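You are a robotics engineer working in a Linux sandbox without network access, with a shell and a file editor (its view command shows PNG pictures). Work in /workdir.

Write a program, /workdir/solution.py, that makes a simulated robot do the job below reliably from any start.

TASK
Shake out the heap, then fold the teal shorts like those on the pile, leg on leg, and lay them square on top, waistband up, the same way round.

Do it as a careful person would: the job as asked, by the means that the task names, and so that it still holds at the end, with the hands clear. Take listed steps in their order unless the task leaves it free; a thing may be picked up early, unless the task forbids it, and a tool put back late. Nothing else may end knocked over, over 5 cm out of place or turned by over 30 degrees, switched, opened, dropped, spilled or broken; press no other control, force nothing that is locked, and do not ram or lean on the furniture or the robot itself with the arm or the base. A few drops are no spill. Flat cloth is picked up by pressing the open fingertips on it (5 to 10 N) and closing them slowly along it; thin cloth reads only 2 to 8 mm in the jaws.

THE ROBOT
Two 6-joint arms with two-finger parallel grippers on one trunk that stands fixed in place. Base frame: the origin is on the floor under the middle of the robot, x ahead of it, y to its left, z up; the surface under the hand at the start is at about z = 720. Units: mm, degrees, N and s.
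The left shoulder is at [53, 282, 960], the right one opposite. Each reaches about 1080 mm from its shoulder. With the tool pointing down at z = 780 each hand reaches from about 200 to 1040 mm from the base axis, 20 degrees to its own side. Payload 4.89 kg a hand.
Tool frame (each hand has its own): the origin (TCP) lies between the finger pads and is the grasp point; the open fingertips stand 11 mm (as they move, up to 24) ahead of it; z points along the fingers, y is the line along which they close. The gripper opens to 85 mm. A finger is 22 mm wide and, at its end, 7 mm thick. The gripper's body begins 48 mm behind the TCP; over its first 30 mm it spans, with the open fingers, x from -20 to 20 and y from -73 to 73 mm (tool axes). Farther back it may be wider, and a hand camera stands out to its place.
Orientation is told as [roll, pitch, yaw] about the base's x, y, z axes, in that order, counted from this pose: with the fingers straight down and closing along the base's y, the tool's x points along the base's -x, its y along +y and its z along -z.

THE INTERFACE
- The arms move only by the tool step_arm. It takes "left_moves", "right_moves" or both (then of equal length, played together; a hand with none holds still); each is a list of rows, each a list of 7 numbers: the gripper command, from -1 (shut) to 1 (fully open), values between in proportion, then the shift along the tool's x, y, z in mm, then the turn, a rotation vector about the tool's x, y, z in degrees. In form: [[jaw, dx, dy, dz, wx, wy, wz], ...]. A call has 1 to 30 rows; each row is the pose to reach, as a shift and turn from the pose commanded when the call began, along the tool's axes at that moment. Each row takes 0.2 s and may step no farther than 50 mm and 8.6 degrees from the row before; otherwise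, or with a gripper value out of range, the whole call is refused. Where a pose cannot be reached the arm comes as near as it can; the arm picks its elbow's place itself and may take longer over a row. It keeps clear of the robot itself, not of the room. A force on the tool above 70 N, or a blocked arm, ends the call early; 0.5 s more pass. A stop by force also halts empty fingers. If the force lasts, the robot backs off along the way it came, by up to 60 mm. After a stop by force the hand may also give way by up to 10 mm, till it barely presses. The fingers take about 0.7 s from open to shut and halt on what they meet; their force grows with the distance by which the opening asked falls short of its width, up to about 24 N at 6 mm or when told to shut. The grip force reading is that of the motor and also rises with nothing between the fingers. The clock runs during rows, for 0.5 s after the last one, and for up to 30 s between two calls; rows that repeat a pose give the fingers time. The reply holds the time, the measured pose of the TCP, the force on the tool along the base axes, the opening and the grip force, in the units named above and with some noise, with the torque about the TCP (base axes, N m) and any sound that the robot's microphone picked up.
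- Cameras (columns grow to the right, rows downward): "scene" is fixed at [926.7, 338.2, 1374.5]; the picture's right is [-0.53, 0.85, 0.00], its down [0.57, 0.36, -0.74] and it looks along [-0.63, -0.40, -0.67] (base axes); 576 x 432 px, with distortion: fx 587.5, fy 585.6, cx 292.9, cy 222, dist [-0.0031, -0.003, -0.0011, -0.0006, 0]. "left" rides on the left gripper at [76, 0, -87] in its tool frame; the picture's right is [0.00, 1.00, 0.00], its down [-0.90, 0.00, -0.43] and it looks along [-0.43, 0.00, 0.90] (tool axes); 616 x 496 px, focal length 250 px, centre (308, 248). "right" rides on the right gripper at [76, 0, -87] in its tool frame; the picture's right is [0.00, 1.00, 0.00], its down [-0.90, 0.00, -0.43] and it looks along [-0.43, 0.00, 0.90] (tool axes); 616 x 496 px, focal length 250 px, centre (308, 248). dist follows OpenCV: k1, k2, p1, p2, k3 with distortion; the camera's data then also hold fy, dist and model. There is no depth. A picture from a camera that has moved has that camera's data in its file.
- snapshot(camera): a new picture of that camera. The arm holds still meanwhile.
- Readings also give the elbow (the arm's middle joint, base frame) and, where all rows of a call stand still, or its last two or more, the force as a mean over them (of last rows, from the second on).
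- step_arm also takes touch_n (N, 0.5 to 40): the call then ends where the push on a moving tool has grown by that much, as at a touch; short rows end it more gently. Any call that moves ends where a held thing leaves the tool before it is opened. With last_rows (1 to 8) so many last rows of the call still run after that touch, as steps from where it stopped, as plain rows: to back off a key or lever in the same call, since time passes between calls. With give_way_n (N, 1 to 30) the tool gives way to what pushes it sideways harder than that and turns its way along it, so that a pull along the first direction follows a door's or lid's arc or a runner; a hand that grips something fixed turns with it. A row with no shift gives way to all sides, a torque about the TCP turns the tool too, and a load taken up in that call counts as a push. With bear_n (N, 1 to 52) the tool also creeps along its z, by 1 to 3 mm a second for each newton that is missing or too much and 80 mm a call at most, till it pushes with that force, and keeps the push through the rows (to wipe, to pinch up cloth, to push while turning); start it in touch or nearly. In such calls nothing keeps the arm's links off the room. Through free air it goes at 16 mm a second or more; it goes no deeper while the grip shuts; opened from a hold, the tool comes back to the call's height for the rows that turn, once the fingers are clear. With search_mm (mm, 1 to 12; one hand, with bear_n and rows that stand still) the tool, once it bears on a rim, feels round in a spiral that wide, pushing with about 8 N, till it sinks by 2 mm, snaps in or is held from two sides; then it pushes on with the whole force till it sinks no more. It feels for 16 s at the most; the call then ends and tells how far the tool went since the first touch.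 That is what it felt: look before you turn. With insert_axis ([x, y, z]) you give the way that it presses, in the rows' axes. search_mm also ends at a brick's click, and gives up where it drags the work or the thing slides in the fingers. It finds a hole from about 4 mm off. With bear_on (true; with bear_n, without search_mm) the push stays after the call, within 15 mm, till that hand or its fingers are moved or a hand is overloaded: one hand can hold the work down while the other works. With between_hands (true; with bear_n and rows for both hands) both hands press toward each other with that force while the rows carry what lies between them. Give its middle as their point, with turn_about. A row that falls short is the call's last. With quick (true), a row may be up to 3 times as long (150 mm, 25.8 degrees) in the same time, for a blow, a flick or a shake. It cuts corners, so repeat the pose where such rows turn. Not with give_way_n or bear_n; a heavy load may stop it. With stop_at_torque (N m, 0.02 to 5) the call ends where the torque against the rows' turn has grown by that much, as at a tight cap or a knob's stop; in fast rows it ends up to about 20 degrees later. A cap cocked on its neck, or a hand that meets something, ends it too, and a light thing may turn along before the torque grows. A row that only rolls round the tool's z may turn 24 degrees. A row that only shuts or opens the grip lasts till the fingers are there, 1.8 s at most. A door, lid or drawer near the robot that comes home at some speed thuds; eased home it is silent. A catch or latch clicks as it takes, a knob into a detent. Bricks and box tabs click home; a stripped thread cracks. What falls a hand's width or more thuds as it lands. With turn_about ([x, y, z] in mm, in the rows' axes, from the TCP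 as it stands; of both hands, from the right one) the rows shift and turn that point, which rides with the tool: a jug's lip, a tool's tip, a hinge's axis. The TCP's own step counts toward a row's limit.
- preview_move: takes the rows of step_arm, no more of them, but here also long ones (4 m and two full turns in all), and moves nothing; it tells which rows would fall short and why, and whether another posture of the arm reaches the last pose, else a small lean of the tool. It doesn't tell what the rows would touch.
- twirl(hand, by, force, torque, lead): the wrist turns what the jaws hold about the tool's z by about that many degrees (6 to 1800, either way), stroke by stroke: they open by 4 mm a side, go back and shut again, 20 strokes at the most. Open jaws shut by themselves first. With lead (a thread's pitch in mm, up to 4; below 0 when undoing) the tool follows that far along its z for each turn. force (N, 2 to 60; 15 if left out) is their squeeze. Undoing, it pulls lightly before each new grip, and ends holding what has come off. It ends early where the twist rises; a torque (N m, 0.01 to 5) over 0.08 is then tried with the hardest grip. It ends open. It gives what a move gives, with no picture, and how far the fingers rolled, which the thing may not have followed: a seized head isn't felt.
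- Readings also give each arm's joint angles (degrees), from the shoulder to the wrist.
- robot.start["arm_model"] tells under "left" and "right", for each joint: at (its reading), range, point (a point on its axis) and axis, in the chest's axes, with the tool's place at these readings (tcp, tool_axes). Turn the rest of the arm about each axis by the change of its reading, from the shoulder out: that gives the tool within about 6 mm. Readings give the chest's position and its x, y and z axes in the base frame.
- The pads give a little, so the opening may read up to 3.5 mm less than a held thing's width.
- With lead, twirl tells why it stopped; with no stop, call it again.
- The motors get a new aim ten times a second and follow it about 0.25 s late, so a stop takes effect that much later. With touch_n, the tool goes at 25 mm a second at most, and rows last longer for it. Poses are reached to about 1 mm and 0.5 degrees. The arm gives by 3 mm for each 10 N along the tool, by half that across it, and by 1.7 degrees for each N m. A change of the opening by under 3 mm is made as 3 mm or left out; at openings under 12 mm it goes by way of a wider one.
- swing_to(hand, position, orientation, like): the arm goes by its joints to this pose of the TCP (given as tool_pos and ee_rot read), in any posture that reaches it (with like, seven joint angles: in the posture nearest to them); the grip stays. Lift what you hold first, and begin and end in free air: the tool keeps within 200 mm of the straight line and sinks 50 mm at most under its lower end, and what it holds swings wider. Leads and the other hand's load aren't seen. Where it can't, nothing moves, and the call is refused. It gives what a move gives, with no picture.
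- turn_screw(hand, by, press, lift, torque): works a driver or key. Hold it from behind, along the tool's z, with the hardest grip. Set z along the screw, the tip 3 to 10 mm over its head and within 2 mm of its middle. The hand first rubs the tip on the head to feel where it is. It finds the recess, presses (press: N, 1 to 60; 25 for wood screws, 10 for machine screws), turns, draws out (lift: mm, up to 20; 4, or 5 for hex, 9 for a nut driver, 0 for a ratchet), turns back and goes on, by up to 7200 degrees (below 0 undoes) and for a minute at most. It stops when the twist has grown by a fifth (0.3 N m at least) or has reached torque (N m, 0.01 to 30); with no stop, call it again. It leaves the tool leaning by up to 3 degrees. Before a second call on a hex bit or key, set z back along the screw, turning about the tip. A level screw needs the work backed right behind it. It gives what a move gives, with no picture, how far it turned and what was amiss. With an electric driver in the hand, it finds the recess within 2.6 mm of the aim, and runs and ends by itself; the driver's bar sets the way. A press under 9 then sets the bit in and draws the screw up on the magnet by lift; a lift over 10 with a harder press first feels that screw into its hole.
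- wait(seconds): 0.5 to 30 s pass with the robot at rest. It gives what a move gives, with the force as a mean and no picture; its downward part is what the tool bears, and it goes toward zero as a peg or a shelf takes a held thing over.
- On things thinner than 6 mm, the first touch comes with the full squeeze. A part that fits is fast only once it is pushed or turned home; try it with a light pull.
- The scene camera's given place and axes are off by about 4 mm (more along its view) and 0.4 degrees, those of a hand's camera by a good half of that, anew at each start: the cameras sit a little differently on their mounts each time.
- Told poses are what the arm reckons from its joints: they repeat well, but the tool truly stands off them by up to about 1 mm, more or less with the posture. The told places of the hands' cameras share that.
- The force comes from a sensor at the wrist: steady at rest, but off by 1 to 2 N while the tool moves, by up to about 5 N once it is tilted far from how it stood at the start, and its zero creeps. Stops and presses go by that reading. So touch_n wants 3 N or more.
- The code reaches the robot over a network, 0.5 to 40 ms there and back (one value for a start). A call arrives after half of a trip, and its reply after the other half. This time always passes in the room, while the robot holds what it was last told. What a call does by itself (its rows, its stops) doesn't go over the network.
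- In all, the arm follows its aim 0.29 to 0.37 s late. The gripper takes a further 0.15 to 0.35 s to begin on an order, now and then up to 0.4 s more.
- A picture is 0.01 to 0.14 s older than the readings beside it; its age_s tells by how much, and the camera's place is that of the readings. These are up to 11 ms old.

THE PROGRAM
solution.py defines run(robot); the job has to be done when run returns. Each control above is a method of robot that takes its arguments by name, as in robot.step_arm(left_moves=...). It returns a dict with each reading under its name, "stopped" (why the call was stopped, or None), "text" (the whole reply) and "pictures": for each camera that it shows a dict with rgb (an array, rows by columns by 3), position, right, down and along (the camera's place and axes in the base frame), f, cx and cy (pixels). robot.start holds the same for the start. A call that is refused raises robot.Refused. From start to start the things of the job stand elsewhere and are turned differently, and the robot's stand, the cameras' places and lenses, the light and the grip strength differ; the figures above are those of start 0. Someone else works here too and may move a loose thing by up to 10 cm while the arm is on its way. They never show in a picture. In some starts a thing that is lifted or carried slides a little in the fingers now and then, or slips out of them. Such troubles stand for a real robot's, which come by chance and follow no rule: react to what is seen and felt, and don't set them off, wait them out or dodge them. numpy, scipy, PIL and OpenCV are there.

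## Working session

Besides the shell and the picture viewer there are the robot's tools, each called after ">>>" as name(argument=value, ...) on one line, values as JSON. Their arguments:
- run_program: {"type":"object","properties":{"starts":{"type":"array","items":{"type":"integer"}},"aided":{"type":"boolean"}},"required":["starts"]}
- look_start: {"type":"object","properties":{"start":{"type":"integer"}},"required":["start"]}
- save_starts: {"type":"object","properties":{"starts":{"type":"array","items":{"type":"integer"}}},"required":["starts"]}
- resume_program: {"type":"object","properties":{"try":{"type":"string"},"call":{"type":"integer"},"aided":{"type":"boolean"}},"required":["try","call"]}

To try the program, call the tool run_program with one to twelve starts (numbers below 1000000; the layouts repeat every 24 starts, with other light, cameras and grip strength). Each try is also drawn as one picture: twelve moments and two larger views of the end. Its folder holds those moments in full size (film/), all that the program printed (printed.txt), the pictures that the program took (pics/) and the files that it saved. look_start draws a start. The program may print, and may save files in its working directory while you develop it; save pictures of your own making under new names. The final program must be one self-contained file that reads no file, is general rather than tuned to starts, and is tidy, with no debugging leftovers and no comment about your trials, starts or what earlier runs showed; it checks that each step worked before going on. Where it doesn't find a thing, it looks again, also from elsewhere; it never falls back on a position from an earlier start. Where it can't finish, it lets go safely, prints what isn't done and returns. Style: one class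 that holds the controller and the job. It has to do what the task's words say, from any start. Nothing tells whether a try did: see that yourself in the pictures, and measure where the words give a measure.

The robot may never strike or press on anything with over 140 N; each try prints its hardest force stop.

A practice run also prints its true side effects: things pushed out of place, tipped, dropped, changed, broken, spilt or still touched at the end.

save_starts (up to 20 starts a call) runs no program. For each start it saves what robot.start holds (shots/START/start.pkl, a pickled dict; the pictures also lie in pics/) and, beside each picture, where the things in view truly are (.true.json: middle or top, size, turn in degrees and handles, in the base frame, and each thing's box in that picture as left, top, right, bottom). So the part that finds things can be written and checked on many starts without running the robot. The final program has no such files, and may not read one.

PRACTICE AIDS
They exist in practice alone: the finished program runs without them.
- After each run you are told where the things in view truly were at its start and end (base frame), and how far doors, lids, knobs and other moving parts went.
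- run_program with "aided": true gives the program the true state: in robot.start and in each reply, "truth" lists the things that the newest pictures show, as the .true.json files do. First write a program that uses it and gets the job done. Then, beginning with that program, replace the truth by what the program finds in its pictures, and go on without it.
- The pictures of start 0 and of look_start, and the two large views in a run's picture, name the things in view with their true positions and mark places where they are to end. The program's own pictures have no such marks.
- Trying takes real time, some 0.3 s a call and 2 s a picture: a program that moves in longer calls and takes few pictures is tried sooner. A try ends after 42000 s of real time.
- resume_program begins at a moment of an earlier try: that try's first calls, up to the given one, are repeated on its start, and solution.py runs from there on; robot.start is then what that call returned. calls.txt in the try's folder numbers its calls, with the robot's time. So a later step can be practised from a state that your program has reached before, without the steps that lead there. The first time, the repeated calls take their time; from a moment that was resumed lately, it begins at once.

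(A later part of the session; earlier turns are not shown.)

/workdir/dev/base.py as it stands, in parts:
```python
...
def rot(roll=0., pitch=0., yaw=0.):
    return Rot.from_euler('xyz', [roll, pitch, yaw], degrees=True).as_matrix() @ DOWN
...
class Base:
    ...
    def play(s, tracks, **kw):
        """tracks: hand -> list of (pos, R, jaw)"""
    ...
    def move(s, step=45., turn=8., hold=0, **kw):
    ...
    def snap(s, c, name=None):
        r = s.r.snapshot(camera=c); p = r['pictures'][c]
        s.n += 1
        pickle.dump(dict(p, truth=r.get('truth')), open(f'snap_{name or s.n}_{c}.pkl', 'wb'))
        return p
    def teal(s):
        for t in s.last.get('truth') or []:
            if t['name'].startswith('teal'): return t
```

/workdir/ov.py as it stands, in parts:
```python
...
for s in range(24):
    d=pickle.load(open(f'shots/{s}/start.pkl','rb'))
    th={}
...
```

>>> run_program(starts=[0], aided=true)

```text
start 0: the program ran to its end; ended at 6 s after 6 calls; force stops 0; side effects: none; picture: runs/004_start0/film.png
truly, at the start (base frame, mm): teal shorts middle [591.0, 151.0, 752.0], its own corners (two of the hem, then the upper outer ends) [[582.0, 199.0, 721.0], [483.0, 148.0, 721.0], [512.0, 36.0, 725.0], [648.0, 69.0, 723.0]], the middle of its top edge [529.0, 97.0, 721.0], 18% lying open; folded grey shorts middle [417.0, -249.0, 744.0], turned -74.0 degrees; folded blue shorts middle [404.0, -245.0, 728.0], turned -75.0 degrees
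truly, at the end (base frame, mm): teal shorts middle [591.0, 151.0, 752.0], its own corners (two of the hem, then the upper outer ends) [[582.0, 199.0, 721.0], [483.0, 148.0, 721.0], [512.0, 36.0, 725.0], [648.0, 69.0, 723.0]], the middle of its top edge [529.0, 97.0, 721.0], 18% lying open
[591.0, 151.0, 752.0], 'corners': [[498.0, 47.0, 721.0], [655.0, 61.0, 734.0], [662.0, 228.0, 780.0], [504.0, 269.0, 721.0]], 'top_z': 837.0, 'own_corners': [[582.0, 199.0, 721.0], [483.0, 148.0, 721.0], [512.0, 36.0, 725.0], [648.0, 69.0, 723.0]], 'lies_open': 0.18, 'neck': [529.0, 97.0, 721.0]}, {'name': 'folded grey shorts', 'centre': [417.0, -249.0, 744.0], 'size': [317.0, 278.0, 16.0], 'yaw': -74.0, 'tilt': 0, 'foot_top_z': [736.0, 752.0]}, {'name': 'folded blue shorts', 'centre': [404.0, -245.0, 728.0], 'size': [317.0, 278.0, 16.0], 'yaw': -75.0, 'tilt': 0, 'foot_top_z': [717.0, 738.0]}]
t: 2.7
left_tool_pos: [622.1, 151.8, 939.1]
left_ee_rot: [-0.1, 25.4, -0.2]
left_ft_force: [0.0, -0.9, -0.5]
left_ft_torque: [0.13, 0.05, -0.03]
left_width: 85.1
left_finger_force: 0.0
left_joint angles: [11.2, 34.2, 0.0, 72.4, 81.6, 85.2, 10.0]
left_elbow: [293.0, 367.0, 1312.0]
right_tool_pos: [448.1, -249.1, 938.9]
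right_ee_rot: [0.0, 25.6, -0.1]
right_ft_force: [0.0, 0.1, 0.5]
right_ft_torque: [-0.02, -0.08, 0.03]
right_width: 85.1
right_finger_force: 0.0
right_joint angles: [4.2, 8.8, 0.0, 108.5, 91.8, 88.1, 3.9]
right_elbow: [123.9, -408.0, 1380.1]
left joints allow a turn about the tool's z of: [180.0, -160.0]
right joints allow a turn about the tool's z of: [170.0, -170.0]
chest position: [0.1, -0.0, 959.9]
chest axes: [[1.0, 0.0, 0.0], [0.0, 1.0, 0.0], [0.0, 0.0, 1.0]]
dict_keys([])
short left [ 622.14201619  351.         1338.7562369 ] [620.8, 325.9, 1286.3]
short right [ 448.14201619 -249.         1338.7562369 ] [447.9, -249.2, 1298.8]
t: 6.2
left_tool_pos: [620.8, 325.9, 1286.3]
left_ee_rot: [-0.1, 25.4, -0.2]
left_ft_force: [-0.1, -0.9, -1.2]
left_ft_torque: [0.13, 0.08, -0.03]
left_width: 85.1
left_finger_force: 0.0
left_joint angles: [-3.5, 43.4, 0.0, 1.1, 19.2, 91.5, -3.3]
left_elbow: [351.9, 430.9, 1269.0]
left hand out of reach, approached as far as the arm can: row 9 (row 9: joint 3 at its end (1 is at the shoulder); short by 13.0 mm and 0.0 degrees)
right_tool_pos: [447.9, -249.2, 1298.8]
right_ee_rot: [0.0, 25.6, -0.1]
right_ft_force: [0.1, -0.4, -0.4]
right_ft_torque: [0.06, 0.0, 0.01]
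right_width: 85.1
right_finger_force: 0.0
right_joint angles: [4.2, 8.8, 0.0, 53.8, 37.1, 88.1, 3.9]
right_elbow: [124.8, -408.0, 1380.0]
left joints allow a turn about the tool's z of: [170.0, -170.0]
right joints allow a turn about the tool's z of: [170.0, -170.0]
chest position: [0.1, -0.0, 959.9]
chest axes: [[1.0, 0.0, 0.0], [0.0, 1.0, 0.0], [0.0, 0.0, 1.0]]
```

```bash
cd /workdir; ls -R runs/004_start0; cat runs/004_start0/calls.txt | cut -c1-200
```

```text
runs/004_start0:
calls.txt
film
film.png
pics
printed.txt
snap_1_left.pkl
snap_2_right.pkl
snap_3_left.pkl
snap_4_right.pkl
solution.py

runs/004_start0/film:
00_0s.png
01_0s.png
02_0s.png
03_6s.png
04_6s.png
05_6s.png
06_6s.png
07_6s.png
08_6s.png
09_6s.png
10_6s.png
11_6s.png

runs/004_start0/pics:
000_left.json
000_left.png
000_right.json
000_right.png
000_scene.json
000_scene.png
002_left.json
002_left.png
003_right.json
003_right.png
006_left.json
006_left.png
007_right.json
007_right.png
1 2.7 s step_arm
2 2.7 s snapshot
3 2.8 s snapshot
4 6.2 s step_arm
5 6.3 s snapshot
6 6.3 s snapshot
```

```bash
cd /workdir; cat > dev/mont.py <<'E'
import sys, cv2, numpy as np, os
# usage: mont.py out cols scale files...
out=sys.argv[1]; cols=int(sys.argv[2]); sc=float(sys.argv[3]); fs=sys.argv[4:]
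ims=[]
for f in fs:
    im=cv2.imread(f)
    if not ims: W,H=int(im.shape[1]*sc),int(im.shape[0]*sc)
    k=min(W/im.shape[1],H/im.shape[0])
    im=cv2.resize(im,None,fx=k,fy=k,interpolation=cv2.INTER_AREA if k<1 else cv2.INTER_CUBIC)[:H,:W]
    c=np.zeros((H,W,3),np.uint8); c[:im.shape[0],:im.shape[1]]=im
    t=os.path.basename(f)[:-4]
    if len(set(os.path.dirname(x) for x in fs))>1: t=f.split('/')[1]+' '+t
    cv2.putText(c,t,(3,14),0,0.45,(0,0,0),3); cv2.putText(c,t,(3,14),0,0.45,(0,255,255),1); ims.append(c)
while len(ims)%cols: ims.append(np.zeros_like(ims[0]))
cv2.imwrite(out,np.vstack([np.hstack(ims[i:i+cols]) for i in range(0,len(ims),cols)]))
E
cd runs/004_start0/pics; python3 ../../../dev/mont.py /workdir/pics/m.png 2 1.4 002_left.png 003_right.png 006_left.png 007_right.png
```

```text
(no output)
```

View /workdir/pics/m.png

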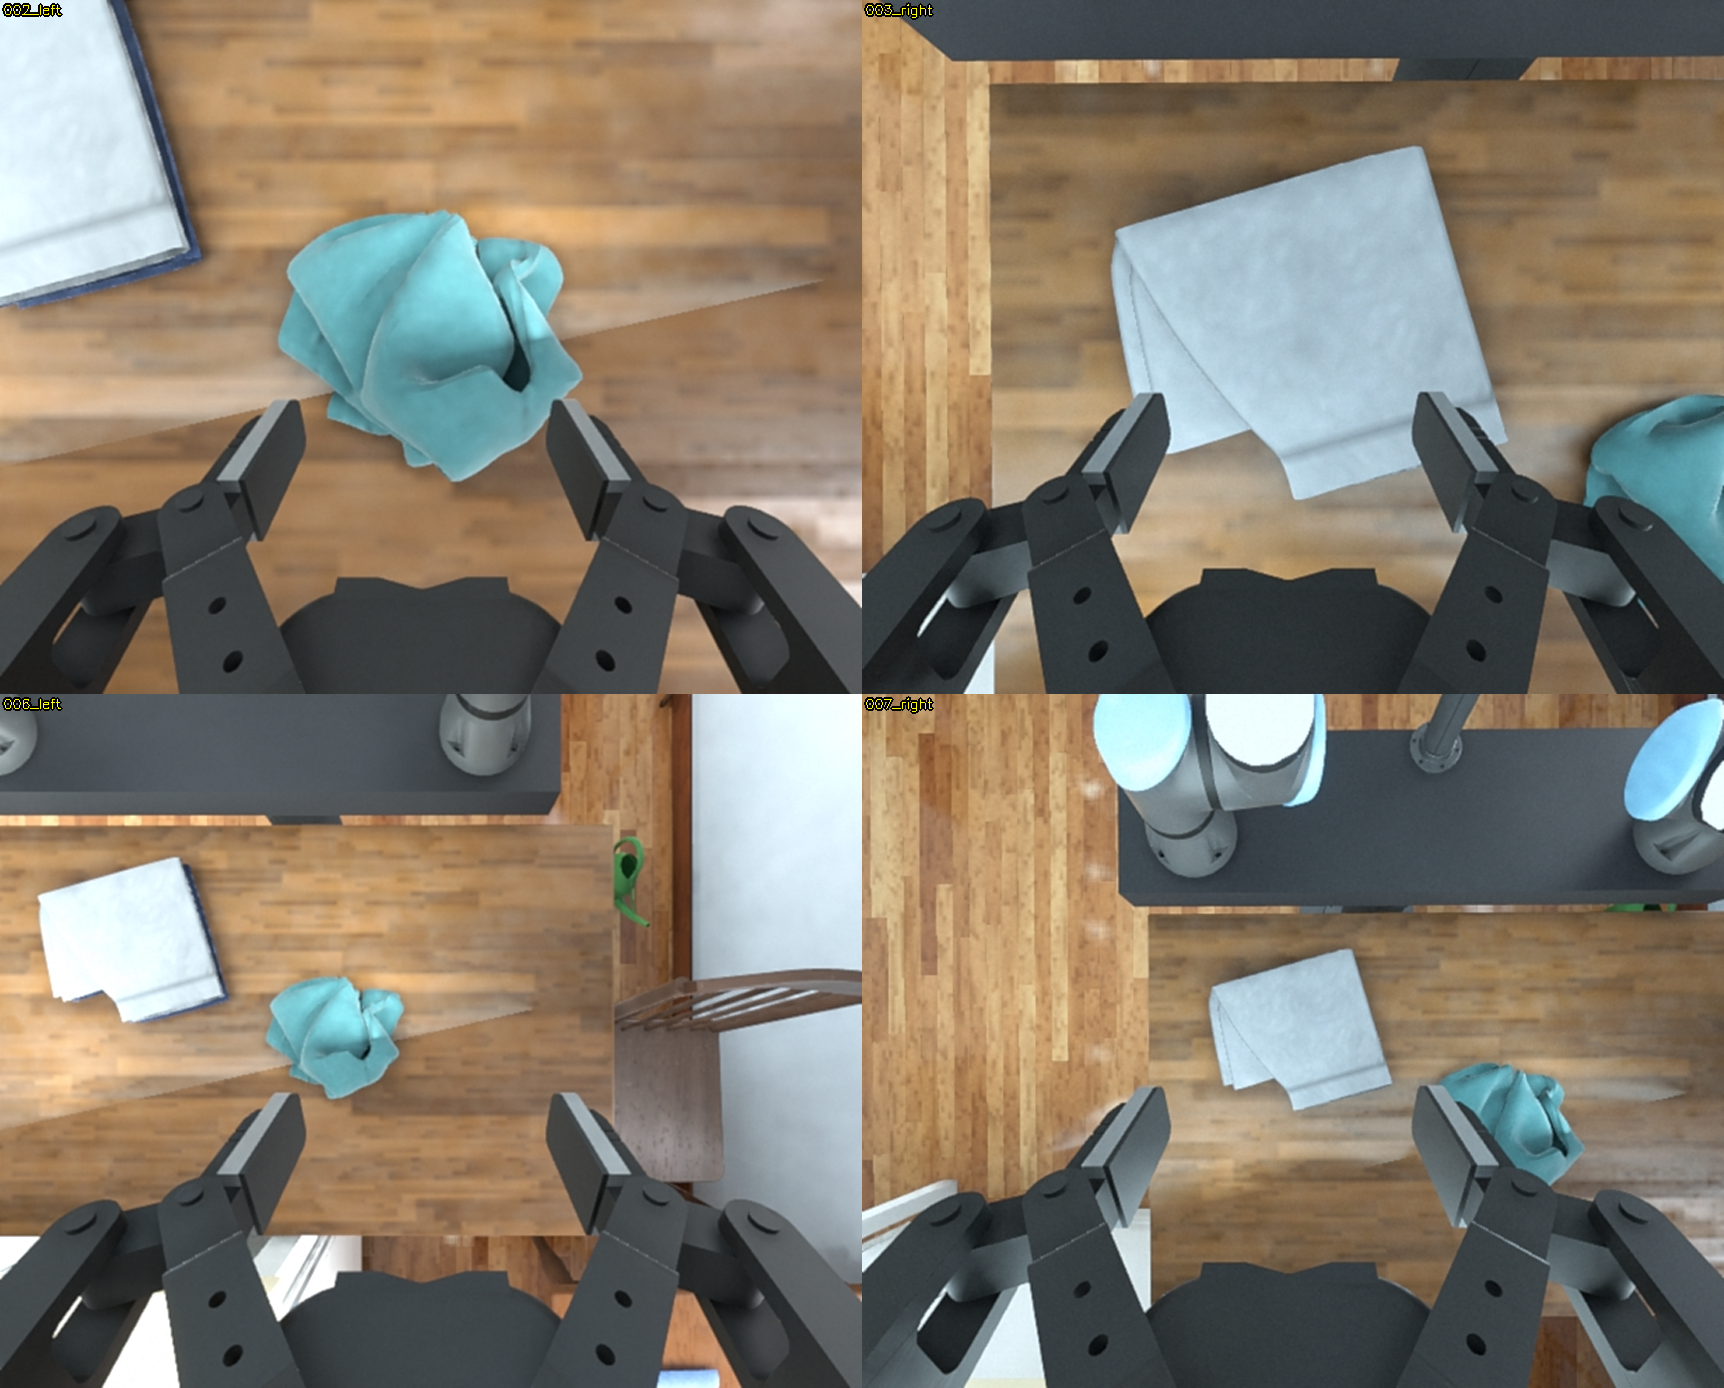

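```bash
cd /workdir; cat > dev/viz.py <<'E'
import numpy as np, cv2, pickle, json
def load(f):
    if f.endswith('.pkl'): return pickle.load(open(f,'rb'))
    p=json.load(open(f[:-4]+'.json')); p={k:(np.array(v) if isinstance(v,list) else v) for k,v in p.items()}
    p['rgb']=cv2.imread(f)[:,:,::-1].copy(); return p
def proj(p,P):
    d=P-p['position']; z=d@p['along']; x=d@p['right']/z; y=d@p['down']/z
    if 'dist' in p:
        k1,k2,p1,p2,k3=p['dist']; r2=x*x+y*y; k=1+k1*r2+k2*r2**2+k3*r2**3
        x,y=x*k+2*p1*x*y+p2*(r2+2*x*x),y*k+p1*(r2+2*y*y)+2*p2*x*y
    return np.stack([p['cx']+p['f']*x,p['cy']+p.get('fy',p['f'])*y],-1)
def ortho(p,xr,yr,z,res=1.0,grid=100):
    """up = +x, left = +y (as seen from above, robot at bottom)"""
    xs=np.arange(xr[1],xr[0],-res); ys=np.arange(yr[1],yr[0],-res)
    P=np.stack([*np.meshgrid(xs,ys,indexing='ij'),np.full((len(xs),len(ys)),z)],-1)
    uv=proj(p,P).astype(np.float32)
    im=cv2.remap(p['rgb'],uv[...,0],uv[...,1],cv2.INTER_CUBIC)[:,:,::-1].copy()
    if grid:
        for x in np.arange(np.ceil(xr[0]/grid)*grid,xr[1],grid):
            for y in np.arange(np.ceil(yr[0]/grid)*grid,yr[1],grid):
                cv2.drawMarker(im,(int((yr[1]-y)/res),int((xr[1]-x)/res)),(0,0,255),cv2.MARKER_CROSS,6)
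            cv2.putText(im,str(int(x)),(0,int((xr[1]-x)/res)),0,0.4,(0,255,255),1)
        for y in np.arange(np.ceil(yr[0]/grid)*grid,yr[1],grid): cv2.putText(im,str(int(y)),(int((yr[1]-y)/res),10),0,0.4,(0,255,255),1)
    return im
E
python3 -c "
import sys; sys.path.insert(0,'dev')
from viz import *
a=ortho(load('runs/004_start0/snap_2_right.pkl'),(200,620),(-460,-40),752,0.6,50)
b=ortho(load('runs/004_start0/snap_3_left.pkl'),(0,1260),(-700,1100),720,1.8,100)
cv2.imwrite('pics/m.png',np.hstack([a[:700],b[:700]]))
"
```

```text
(no output)
```

View /workdir/pics/m.png

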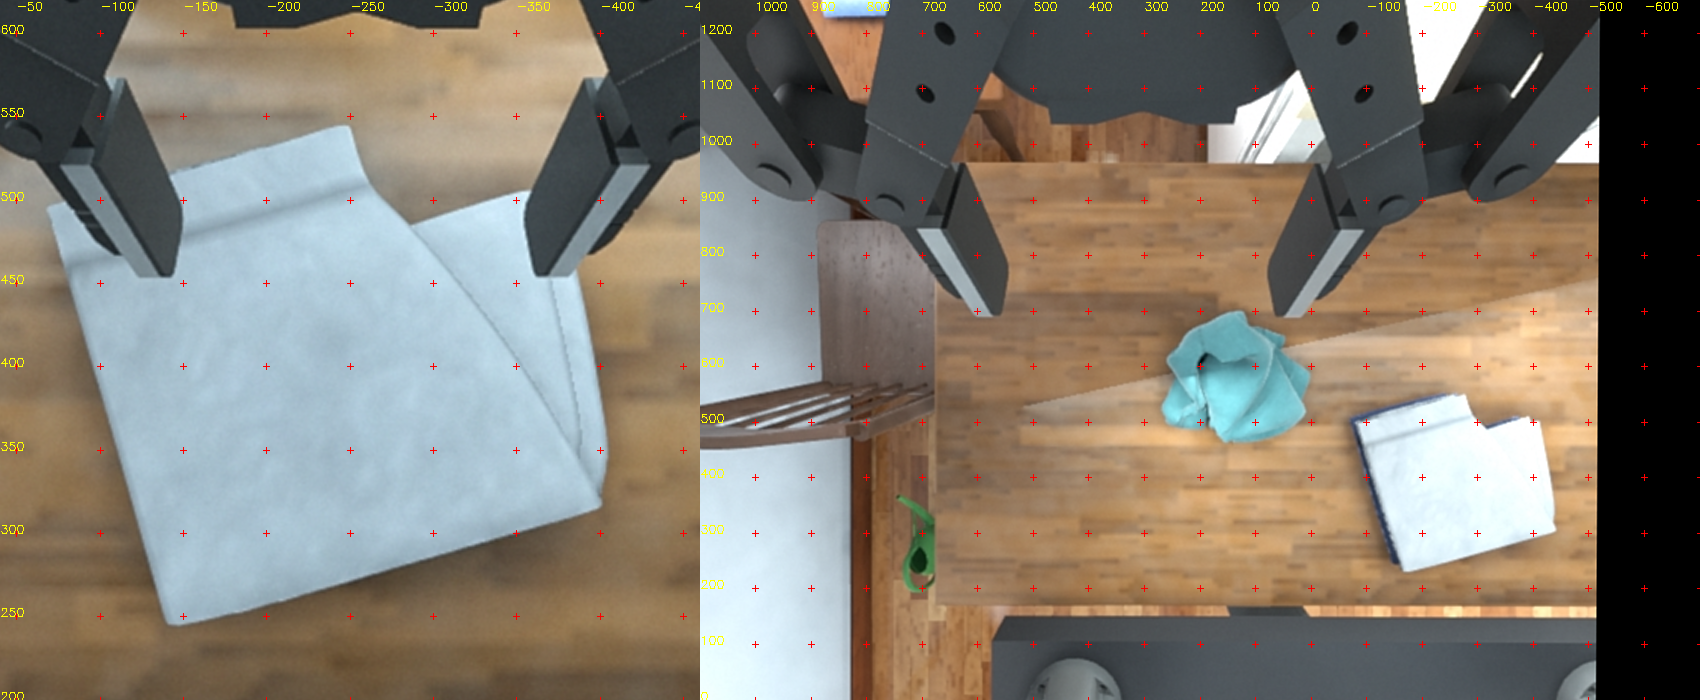

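```bash
cd /workdir; cat >> dev/base.py <<'E'
    def info(s, tag=''):
        L = s.last; t = s.teal()
        print(tag, 't', L['t'], *[f"{h[0]}: {L[h+'_tool_pos']} F{L[h+'_ft_force']} w{L[h+'_width']}" for h in ('left', 'right')])
    def truth(s):
        t = s.r.snapshot(camera='scene')
        for x in t.get('truth') or []:
            if x['name'].startswith('teal'): print('   truth', {k: x[k] for k in x if k in ('own_corners', 'neck', 'lies_open', 'top_z')}); return x
    def look_pose(s, h, cam, target, up=14.):
        """tool pose with the camera at cam, target `up` degrees above the picture's centre"""
        d = np.array(target, float) - cam; yaw = np.degrees(np.arctan2(d[1], d[0]))
        el = np.degrees(np.arctan2(np.hypot(d[0], d[1]), -d[2]))
        R = rot(0, 25.5 - el - up, yaw)
        return np.array(cam, float) - R @ np.array([76, 0, -87.]), R
E
cat > dev/e2.py <<'E'
import time
def run(robot):
    b = Base(robot); t0 = time.time()
    T = {t['name']: t for t in robot.start['truth']}
    h = np.array(T['teal shorts']['centre'])
    b.move(left=([h[0], h[1], 900], rot()), right=([500, -350, 1050], rot()))
    b.move(left=([h[0], h[1], 770],), step=20); b.info('down')
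    b.play({'left': [(b.pos['left'], rot(), j) for j in np.linspace(1, -1, 6)[1:]] + [(b.pos['left'], rot(), -1)] * 3}); b.info('shut')
    b.snap('left'); print('wall', time.time() - t0)
    b.move(left=([h[0], h[1], 1050],), step=30); b.info('up'); b.snap('scene')
    b.move(left=([520, 200, 1380], rot(0, -30, 0)), step=30, right=b.look_pose('right', np.array([520, -380, 1120.]), [520, 200, 1100])); b.info('up')
    b.snap('right'); b.truth(); print('wall', time.time() - t0)
    p = b.pos['left']; R = b.R['left']
    rows = []
    for k in range(4): rows += [(p + [0, 0, -110], R, -1), (p, R, -1)]
    b.play({'left': rows}, quick=True); b.info('shaken')
    b.snap('right'); robot.wait(seconds=2); b.snap('right'); b.truth(); print('wall', time.time() - t0)
E
cat dev/base.py dev/e2.py > solution.py
```

```text
(no output)
```

>>> run_program(starts=[0], aided=true)

```text
start 0: the program ran to its end; ended at 21 s after 14 calls; force stops 0; side effects: wj shorts is still touched; picture: runs/005_start0/film.png
truly, at the start (base frame, mm): teal shorts middle [591.0, 151.0, 752.0], its own corners (two of the hem, then the upper outer ends) [[582.0, 199.0, 721.0], [483.0, 148.0, 721.0], [512.0, 36.0, 725.0], [648.0, 69.0, 723.0]], the middle of its top edge [529.0, 97.0, 721.0], 18% lying open; folded grey shorts middle [417.0, -249.0, 744.0], turned -74.0 degrees; folded blue shorts middle [404.0, -245.0, 728.0], turned -75.0 degrees
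truly, at the end (base frame, mm): teal shorts middle [545.0, 209.0, 1279.0], its own corners (two of the hem, then the upper outer ends) [[592.0, 248.0, 991.0], [450.0, 188.0, 1205.0], [539.0, 172.0, 1216.0], [597.0, 159.0, 1225.0]], the middle of its top edge [518.0, 197.0, 1264.0], 9% lying open; folded grey shorts middle [417.0, -249.0, 744.0], turned -74.0 degrees
down t 4.1 l: [590.8, 151.1, 770.7] F[0.0, 0.0, 2.1] w85.1 r: [499.8, -350.0, 1050.1] F[0.6, 0.3, 0.1] w85.1
shut t 9.2 l: [590.7, 150.2, 772.0] F[-0.7, -2.2, 6.0] w16.3 r: [499.7, -350.1, 1050.1] F[0.4, 0.4, -0.2] w85.1
wall 86.8187518119812
up t 12.0 l: [591.2, 151.0, 1049.8] F[-0.1, 0.3, -2.6] w14.8 r: [499.9, -350.0, 1050.0] F[0.3, 0.5, -0.2] w85.1
up t 15.7 l: [519.9, 200.4, 1379.4] F[-0.4, 0.3, -0.9] w14.8 r: [520.1, -278.0, 1174.3] F[0.4, -2.1, -2.4] w85.1
   truth {'top_z': 1422.0, 'own_corners': [[607.0, 255.0, 1012.0], [456.0, 193.0, 1207.0], [540.0, 172.0, 1218.0], [605.0, 152.0, 1236.0]], 'lies_open': 0.1, 'neck': [521.0, 199.0, 1264.0]}
wall 160.97831273078918
shaken t 18.2 l: [520.2, 200.1, 1379.1] F[-0.5, 0.6, -0.8] w14.4 r: [519.8, -278.0, 1174.0] F[0.7, -2.1, -1.8] w85.1
   truth {'top_z': 1420.0, 'own_corners': [[592.0, 248.0, 991.0], [450.0, 188.0, 1205.0], [539.0, 172.0, 1216.0], [597.0, 159.0, 1225.0]], 'lies_open': 0.09, 'neck': [518.0, 197.0, 1264.0]}
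wall 208.5115909576416
```

```bash
cd /workdir/runs/005_start0/pics; ls *.png; python3 ../../../dev/mont.py /workdir/pics/m.png 3 1.0 $(ls *.png | grep -v 000_)
```

```text
000_left.png
000_right.png
000_scene.png
005_left.png
007_scene.png
009_right.png
010_scene.png
012_right.png
014_right.png
015_scene.png
```

View /workdir/pics/m.png

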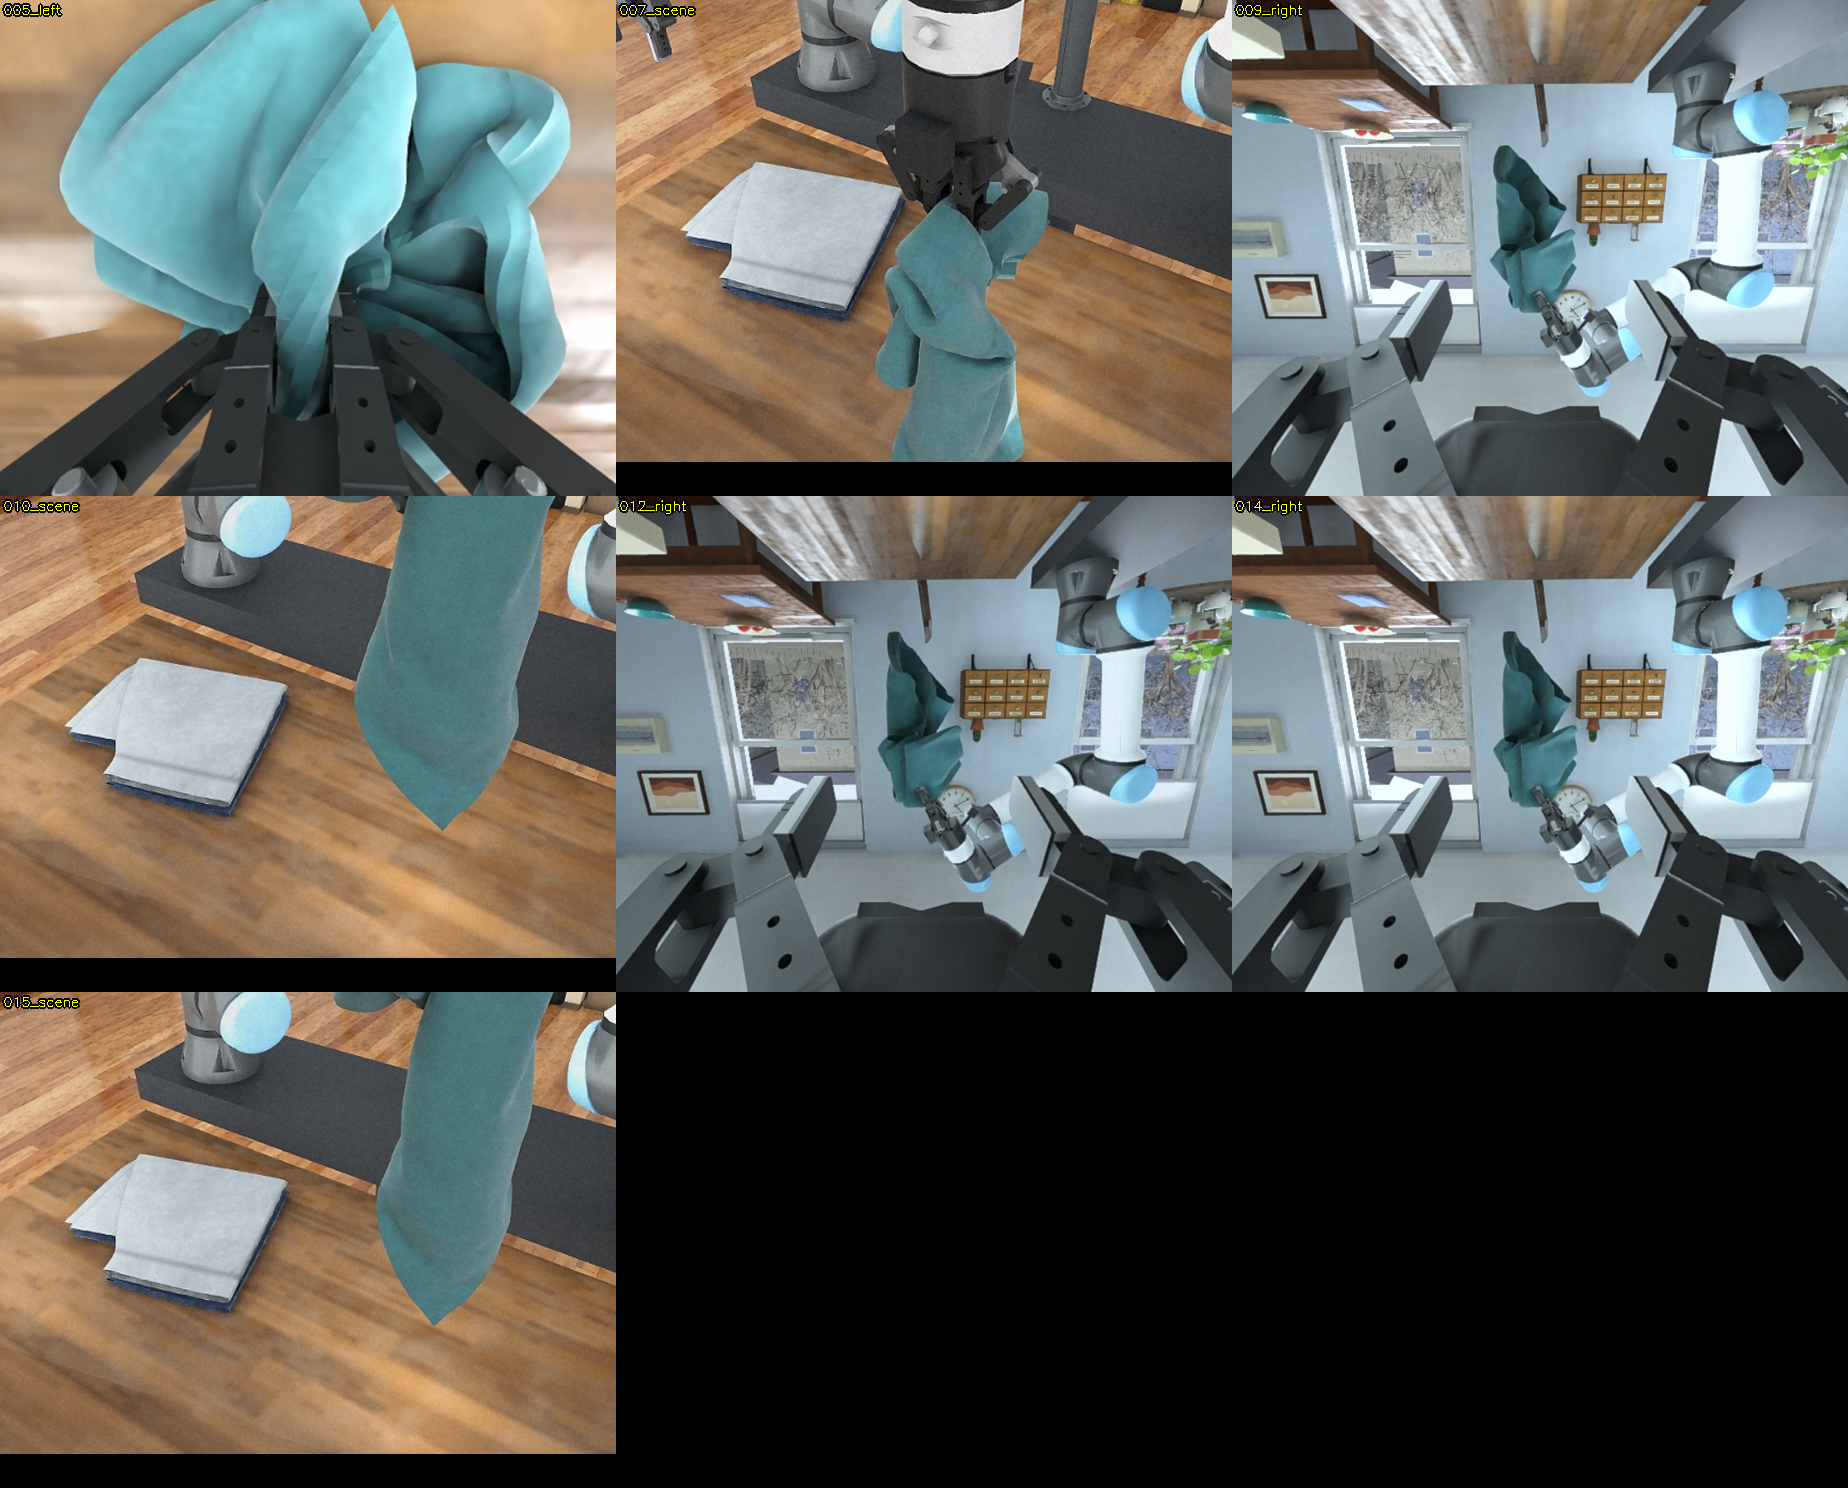

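```bash
cd /workdir; which gcc g++ cc clang; python3 -c "import numba" ; pip list 2>/dev/null | head -40; cat > dev/tab.py <<'E'
import sys; sys.path.insert(0,'dev')
from viz import *
ims=[]
for s in [0,1,3,4,7,9,12,17,18,19,22,23]:
    d=pickle.load(open(f'shots/{s}/start.pkl','rb'))
    out=None
    for c in ['scene','left','right']:
        p=dict(d['pictures'][c]); p['rgb']=np.maximum(p['rgb'],1)
        if c!='scene': p['rgb'][280:,:]=np.where((p['rgb'][280:].max(-1)<110)[...,None],0,p['rgb'][280:])
        im=ortho(p,(0,1300),(-1000,1000),720,4.2,0)
        out=im if out is None else np.where((im.min(-1)>0)[...,None],im,out)
    for y in (420,-420): cv2.circle(out,(int((1000-y)/4.2),int((1300-60)/4.2)),int(920/4.2),(0,255,0),1)
    for x in range(0,1300,200): cv2.putText(out,str(x),(0,int((1300-x)/4.2)),0,0.35,(0,255,255),1)
    for y in range(-800,1000,200): cv2.putText(out,str(y),(int((1000-y)/4.2),10),0,0.35,(0,255,255),1)
    cv2.putText(out,str(s),(30,40),0,0.9,(255,255,0),2); ims.append(out)
cv2.imwrite('pics/m.png',np.vstack([np.hstack(ims[i:i+4]) for i in range(0,12,4)]))
E
python3 dev/tab.py
```

```text
which: no gcc in (/usr/local/sbin:/usr/local/bin:/usr/sbin:/usr/bin:/sbin:/bin)
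which: no g++ in (/usr/local/sbin:/usr/local/bin:/usr/sbin:/usr/bin:/sbin:/bin)
which: no cc in (/usr/local/sbin:/usr/local/bin:/usr/sbin:/usr/bin:/sbin:/bin)
which: no clang in (/usr/local/sbin:/usr/local/bin:/usr/sbin:/usr/bin:/sbin:/bin)
Traceback (most recent call last):
  File "<string>", line 1, in <module>
    import numba
ModuleNotFoundError: No module named 'numba'
```

View /workdir/pics/m.png

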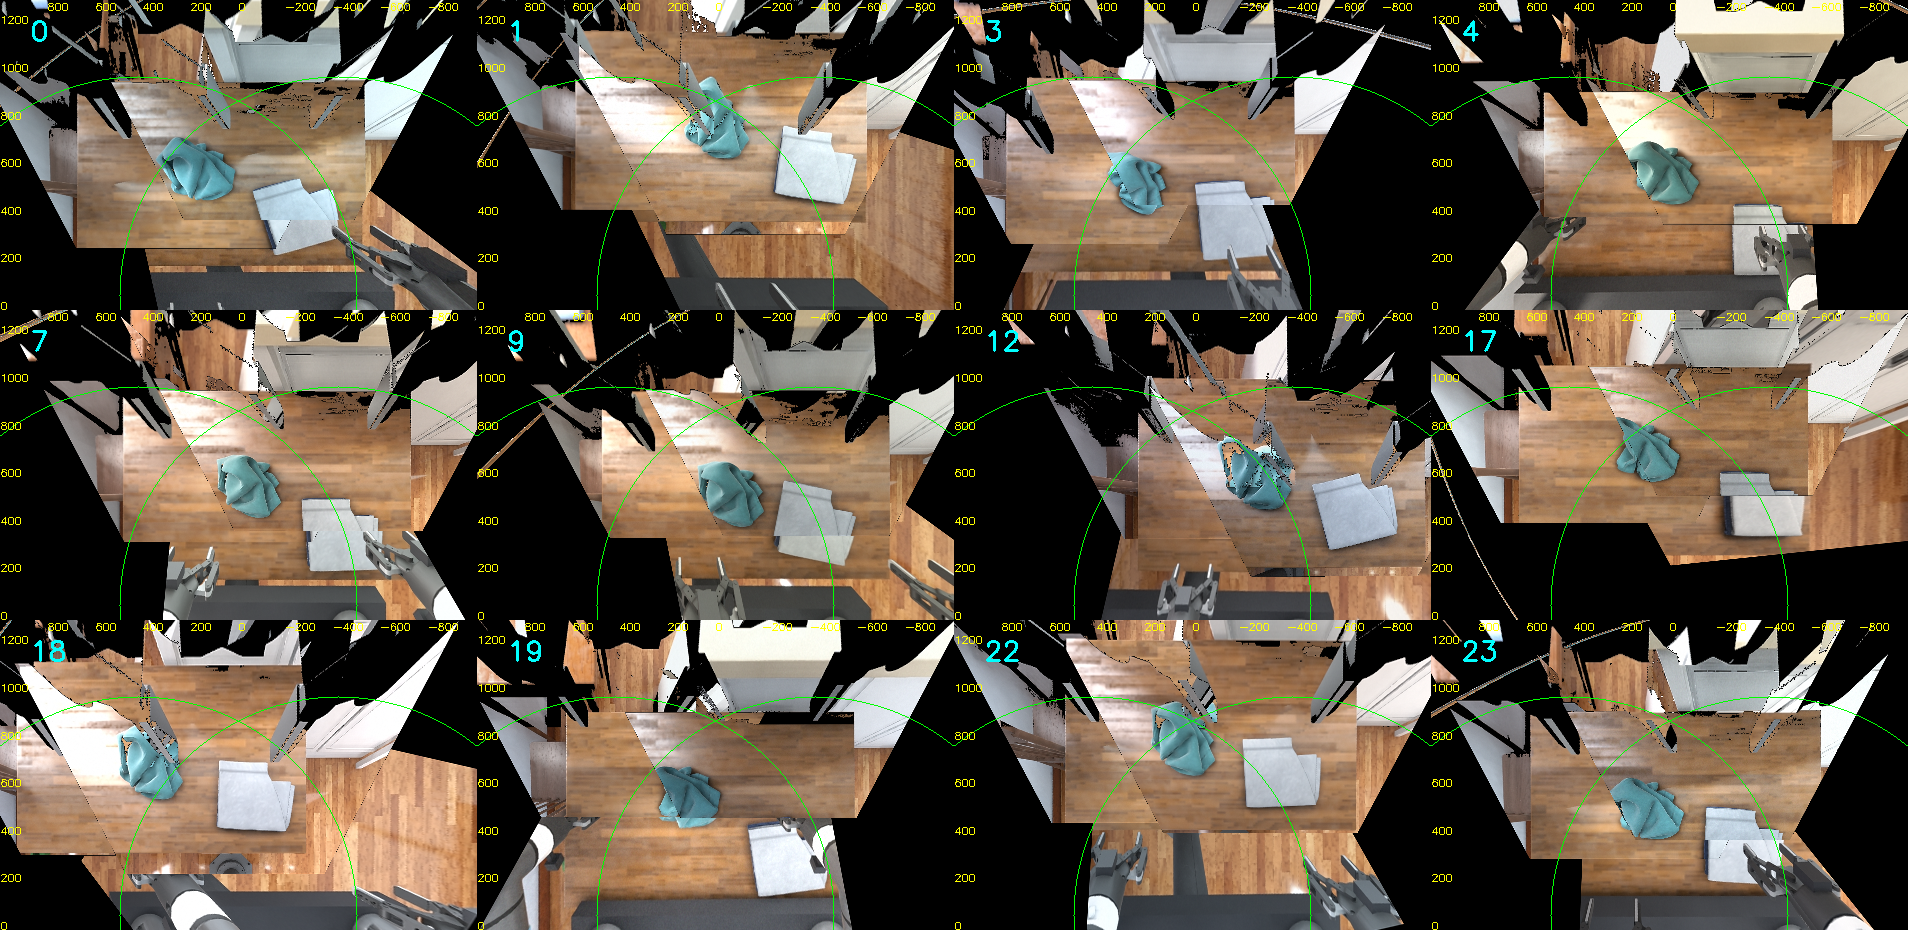

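```bash
cd /workdir; python3 -c "
import sys; sys.path.insert(0,'dev')
from viz import *
C=np.array([[582.0, 199.0, 721.0], [483.0, 148.0, 721.0], [512.0, 36.0, 725.0], [648.0, 69.0, 723.0],[529.0, 97.0, 721.0]])
out=[]
for f,box in [('runs/004_start0/snap_1_left.pkl',(180,120,440,380)),('shots/0/pics/000_right.png',(356,40,616,300))]:
    p=load(f); im=cv2.resize(p['rgb'][box[1]:box[3],box[0]:box[2],::-1],None,fx=3,fy=3,interpolation=cv2.INTER_CUBIC)
    for n,u in zip(['O1','O2','Wa','Wb','N'],proj(p,C)):
        q=tuple(((u-box[:2])*3+1).astype(int)); cv2.circle(im,q,4,(0,0,255),1); cv2.putText(im,n,(q[0]+5,q[1]),0,0.5,(0,0,255),1)
    out.append(im)
cv2.imwrite('pics/m.png',np.hstack(out))
"
```

```text
(no output)
```

View /workdir/pics/m.png

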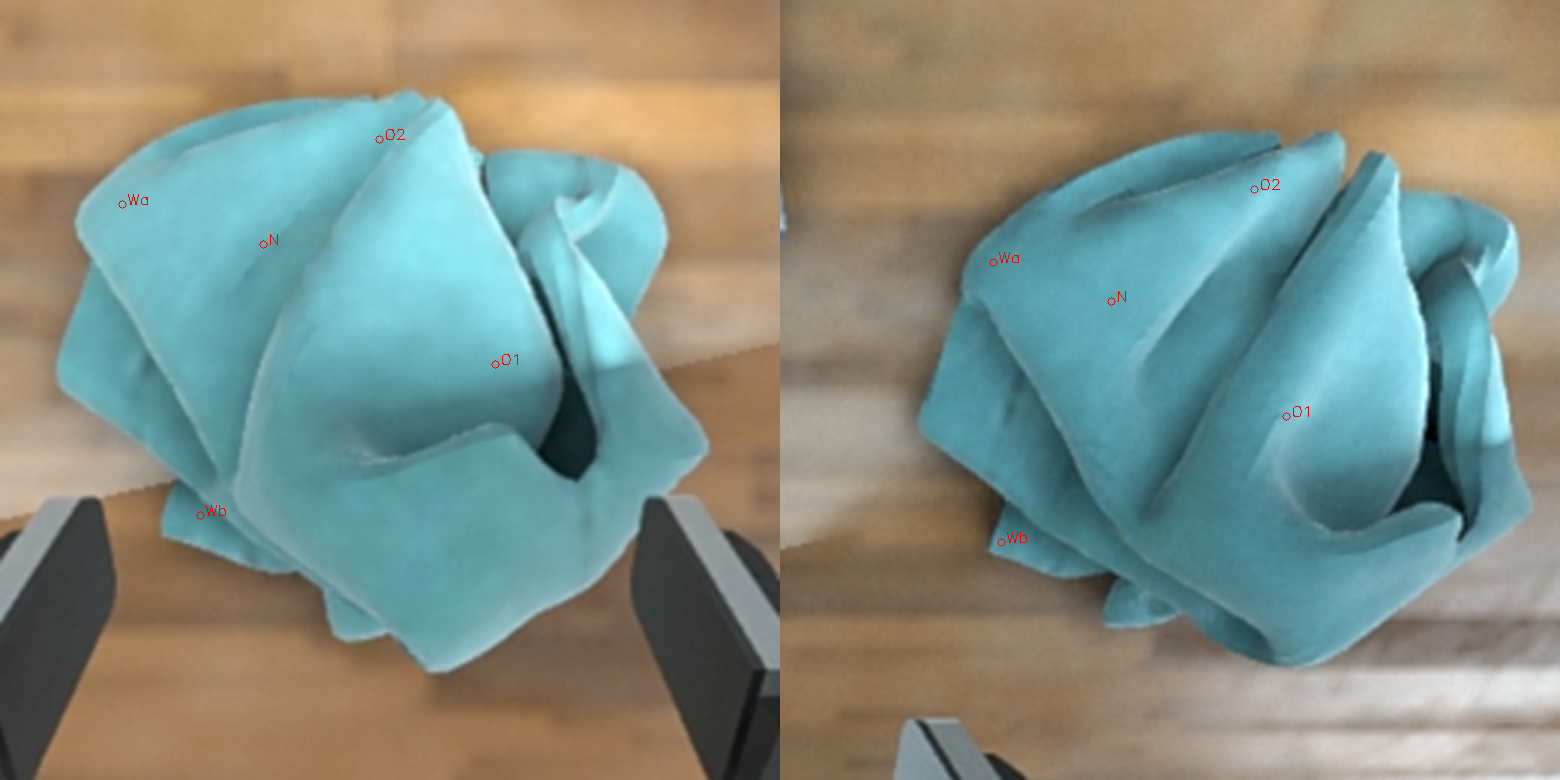

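```bash
cd /workdir; cat >> dev/base.py <<'E'
    def pinch(s, spots, z=720., force=7., n=6):
        """spots: hand -> (xy, yaw)"""
        s.move(**{h: ([*xy, z + 70], rot(0, 0, yaw), 1.0) for h, (xy, yaw) in spots.items()})
        s.move(step=30, **{h: ([*xy, z + 17],) for h, (xy, yaw) in spots.items()}); s.info('over')
        tr = {}
        for h in spots:
            js = [1.0] * 3 + list(np.linspace(1, -1, n + 1)[1:]) + [-1.0] * 2
            tr[h] = [(s.pos[h] + [0.1 * (k % 2), 0, 0], s.R[h], j) for k, j in enumerate(js)]
        s.play(tr, bear_n=force); s.info('pinched')
    def shake(s, hands, n=3, d=(0, 0, -120)):
        tr = {h: [] for h in hands}
        for h in hands:
            for k in range(n): tr[h] += [(s.pos[h] + d, s.R[h], -1), (s.pos[h], s.R[h], -1)]
        s.play(tr, quick=True)
E
cat > dev/e3.py <<'E'
import time
def run(robot):
    b = Base(robot); t0 = time.time()
    T = {t['name']: t for t in robot.start['truth']}
    S = T['teal shorts']; h = np.array(S['centre'])
    if h[1] > 100:
        c = np.array(S['own_corners'][3])
        b.move(right=([c[0], c[1] - 15, 900], rot(0, 0, 60)), left=([500, 450, 1100], rot()))
        b.pinch({'right': (c[:2] + [5, -8], -30 + 90)})
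        b.snap('right')
        b.move(right=([c[0], c[1], 1050],)); b.info('up')
        b.move(right=([520, -50, 1420], rot(0, -30, 45)), left=b.look_pose('left', np.array([520, 550, 1150.]), [520, -50, 1100])); b.info('up')
        b.snap('left'); b.truth()
        b.shake(['right']); b.info('shaken'); b.snap('left'); b.truth(); print('wall', time.time() - t0)
    else:
        b.move(left=([h[0], h[1], 900], rot()), right=([500, -400, 1050], rot()))
        b.move(left=([h[0], h[1], 815],), step=30); b.info('down'); b.snap('left')
        b.move(left=(b.pos['left'], None, -1)); b.info('shut'); b.snap('left')
        b.move(left=([h[0], h[1], 1050],)); b.info('up')
        b.move(left=([520, 100, 1380], rot(0, -30, -30)), right=b.look_pose('right', np.array([520, -480, 1120.]), [520, 100, 1100])); b.info('up')
        b.snap('right'); b.truth()
        b.shake(['left'], d=(0, 140, 0)); b.info('shaken'); b.snap('right'); b.truth(); print('wall', time.time() - t0)
E
cat dev/base.py dev/e3.py > solution.py
```

```text
(no output)
```

>>> run_program(starts=[0,5], aided=true)

```text
start 0: the program ran to its end; ended at 22 s after 12 calls; force stops 0; side effects: wj shorts is still touched; picture: runs/006_start0/film.png
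truly, at the start (base frame, mm): teal shorts middle [591.0, 151.0, 752.0], its own corners (two of the hem, then the upper outer ends) [[582.0, 199.0, 721.0], [483.0, 148.0, 721.0], [512.0, 36.0, 725.0], [648.0, 69.0, 723.0]], the middle of its top edge [529.0, 97.0, 721.0], 18% lying open; folded grey shorts middle [417.0, -249.0, 744.0], turned -74.0 degrees; folded blue shorts middle [404.0, -245.0, 728.0], turned -75.0 degrees
truly, at the end (base frame, mm): teal shorts middle [540.0, -39.0, 1071.0], its own corners (two of the hem, then the upper outer ends) [[605.0, -106.0, 945.0], [473.0, 5.0, 745.0], [435.0, -75.0, 1063.0], [535.0, -44.0, 1391.0]], the middle of its top edge [483.0, -95.0, 1206.0], 12% lying open
over t 4.8 l: [500.0, 449.9, 1100.3] F[-0.1, 0.0, 0.1] w85.1 r: [653.1, 61.7, 739.9] F[-0.9, -0.5, 6.0] w85.7
pinched t 14.1 l: [499.9, 449.9, 1100.3] F[-0.1, 0.3, 0.0] w85.1 r: [653.2, 61.6, 750.5] F[0.4, 0.4, 7.2] w4.4
up t 16.3 l: [500.1, 449.9, 1100.2] F[0.2, -0.2, 0.1] w85.1 r: [648.8, 68.8, 1046.9] F[0.1, 0.4, -2.6] w3.6
up t 19.8 l: [520.7, 445.1, 1198.3] F[-1.0, 0.8, 2.1] w85.1 r: [522.8, -49.8, 1417.6] F[0.7, -0.6, -3.6] w3.6
   truth {'top_z': 1412.0, 'own_corners': [[618.0, -7.0, 954.0], [459.0, -61.0, 954.0], [480.0, -101.0, 1300.0], [542.0, -43.0, 1395.0]], 'lies_open': 0.12, 'neck': [564.0, -124.0, 1216.0]}
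shaken t 22.0 l: [520.4, 444.8, 1198.3] F[-1.4, 0.2, 1.5] w85.1 r: [522.4, -49.3, 1418.0] F[0.8, -1.4, -3.1] w3.2
   truth {'top_z': 1415.0, 'own_corners': [[604.0, -107.0, 945.0], [473.0, 5.0, 745.0], [435.0, -73.0, 1063.0], [535.0, -44.0, 1391.0]], 'lies_open': 0.12, 'neck': [483.0, -95.0, 1206.0]}
wall 196.00527024269104

start 5: the program ran to its end; ended at 15 s after 12 calls; force stops 0; side effects: wj shorts is still touched; picture: runs/006_start5/film.png
truly, at the start (base frame, mm): teal shorts middle [551.0, -5.0, 752.0], its own corners (two of the hem, then the upper outer ends) [[552.0, 45.0, 721.0], [445.0, 16.0, 721.0], [448.0, -99.0, 725.0], [588.0, -98.0, 723.0]], the middle of its top edge [478.0, -43.0, 721.0], 18% lying open; folded grey shorts middle [339.0, -402.0, 744.0], turned -93.0 degrees; folded blue shorts middle [327.0, -405.0, 728.0], turned -95.0 degrees
truly, at the end (base frame, mm): teal shorts middle [556.0, 101.0, 1167.0], its own corners (two of the hem, then the upper outer ends) [[524.0, 154.0, 940.0], [482.0, 110.0, 1147.0], [561.0, 23.0, 1068.0], [622.0, 113.0, 977.0]], the middle of its top edge [578.0, 41.0, 1056.0], 12% lying open
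down t 3.8 l: [550.7, -5.1, 815.0] F[0.2, 0.1, -0.2] w85.2 r: [500.0, -399.6, 1049.9] F[0.1, 0.3, -0.3] w85.2
shut t 6.2 l: [550.6, -5.1, 815.0] F[0.0, 0.0, -0.2] w3.6 r: [500.0, -399.6, 1049.9] F[0.0, -0.1, 0.0] w85.2
up t 8.1 l: [550.2, -4.9, 1049.5] F[0.1, -0.4, -2.2] w3.6 r: [500.4, -399.6, 1049.6] F[-0.1, -0.3, -0.3] w85.2
up t 12.6 l: [519.9, 100.2, 1379.7] F[0.1, 0.3, -2.6] w3.6 r: [519.6, -377.5, 1173.6] F[1.4, -1.1, -0.9] w85.2
   truth {'top_z': 1389.0, 'own_corners': [[520.0, 142.0, 952.0], [478.0, 115.0, 1154.0], [544.0, 12.0, 1075.0], [628.0, 108.0, 982.0]], 'lies_open': 0.12, 'neck': [591.0, 27.0, 1063.0]}
shaken t 15.4 l: [519.2, 101.9, 1380.4] F[0.1, 0.4, -2.2] w3.6 r: [519.6, -377.6, 1173.2] F[1.2, -1.1, -0.4] w85.2
   truth {'top_z': 1389.0, 'own_corners': [[522.0, 159.0, 941.0], [482.0, 113.0, 1147.0], [561.0, 25.0, 1068.0], [621.0, 114.0, 977.0]], 'lies_open': 0.12, 'neck': [578.0, 42.0, 1056.0]}
wall 117.38709473609924
```

```bash
cd /workdir; cat runs/006_start0/calls.txt; python3 dev/mont.py pics/m.png 4 0.75 $(ls runs/006_start0/pics/*.png runs/006_start5/pics/*.png | grep -v '000_\|scene')
```

```text
1 2.4 s step_arm
2 3.7 s step_arm
3 4.8 s step_arm
4 14.1 s step_arm
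5 14.2 s snapshot
6 16.3 s step_arm
7 19.8 s step_arm
8 19.8 s snapshot
9 19.9 s snapshot
10 22.0 s step_arm
11 22.0 s snapshot
12 22.1 s snapshot
```

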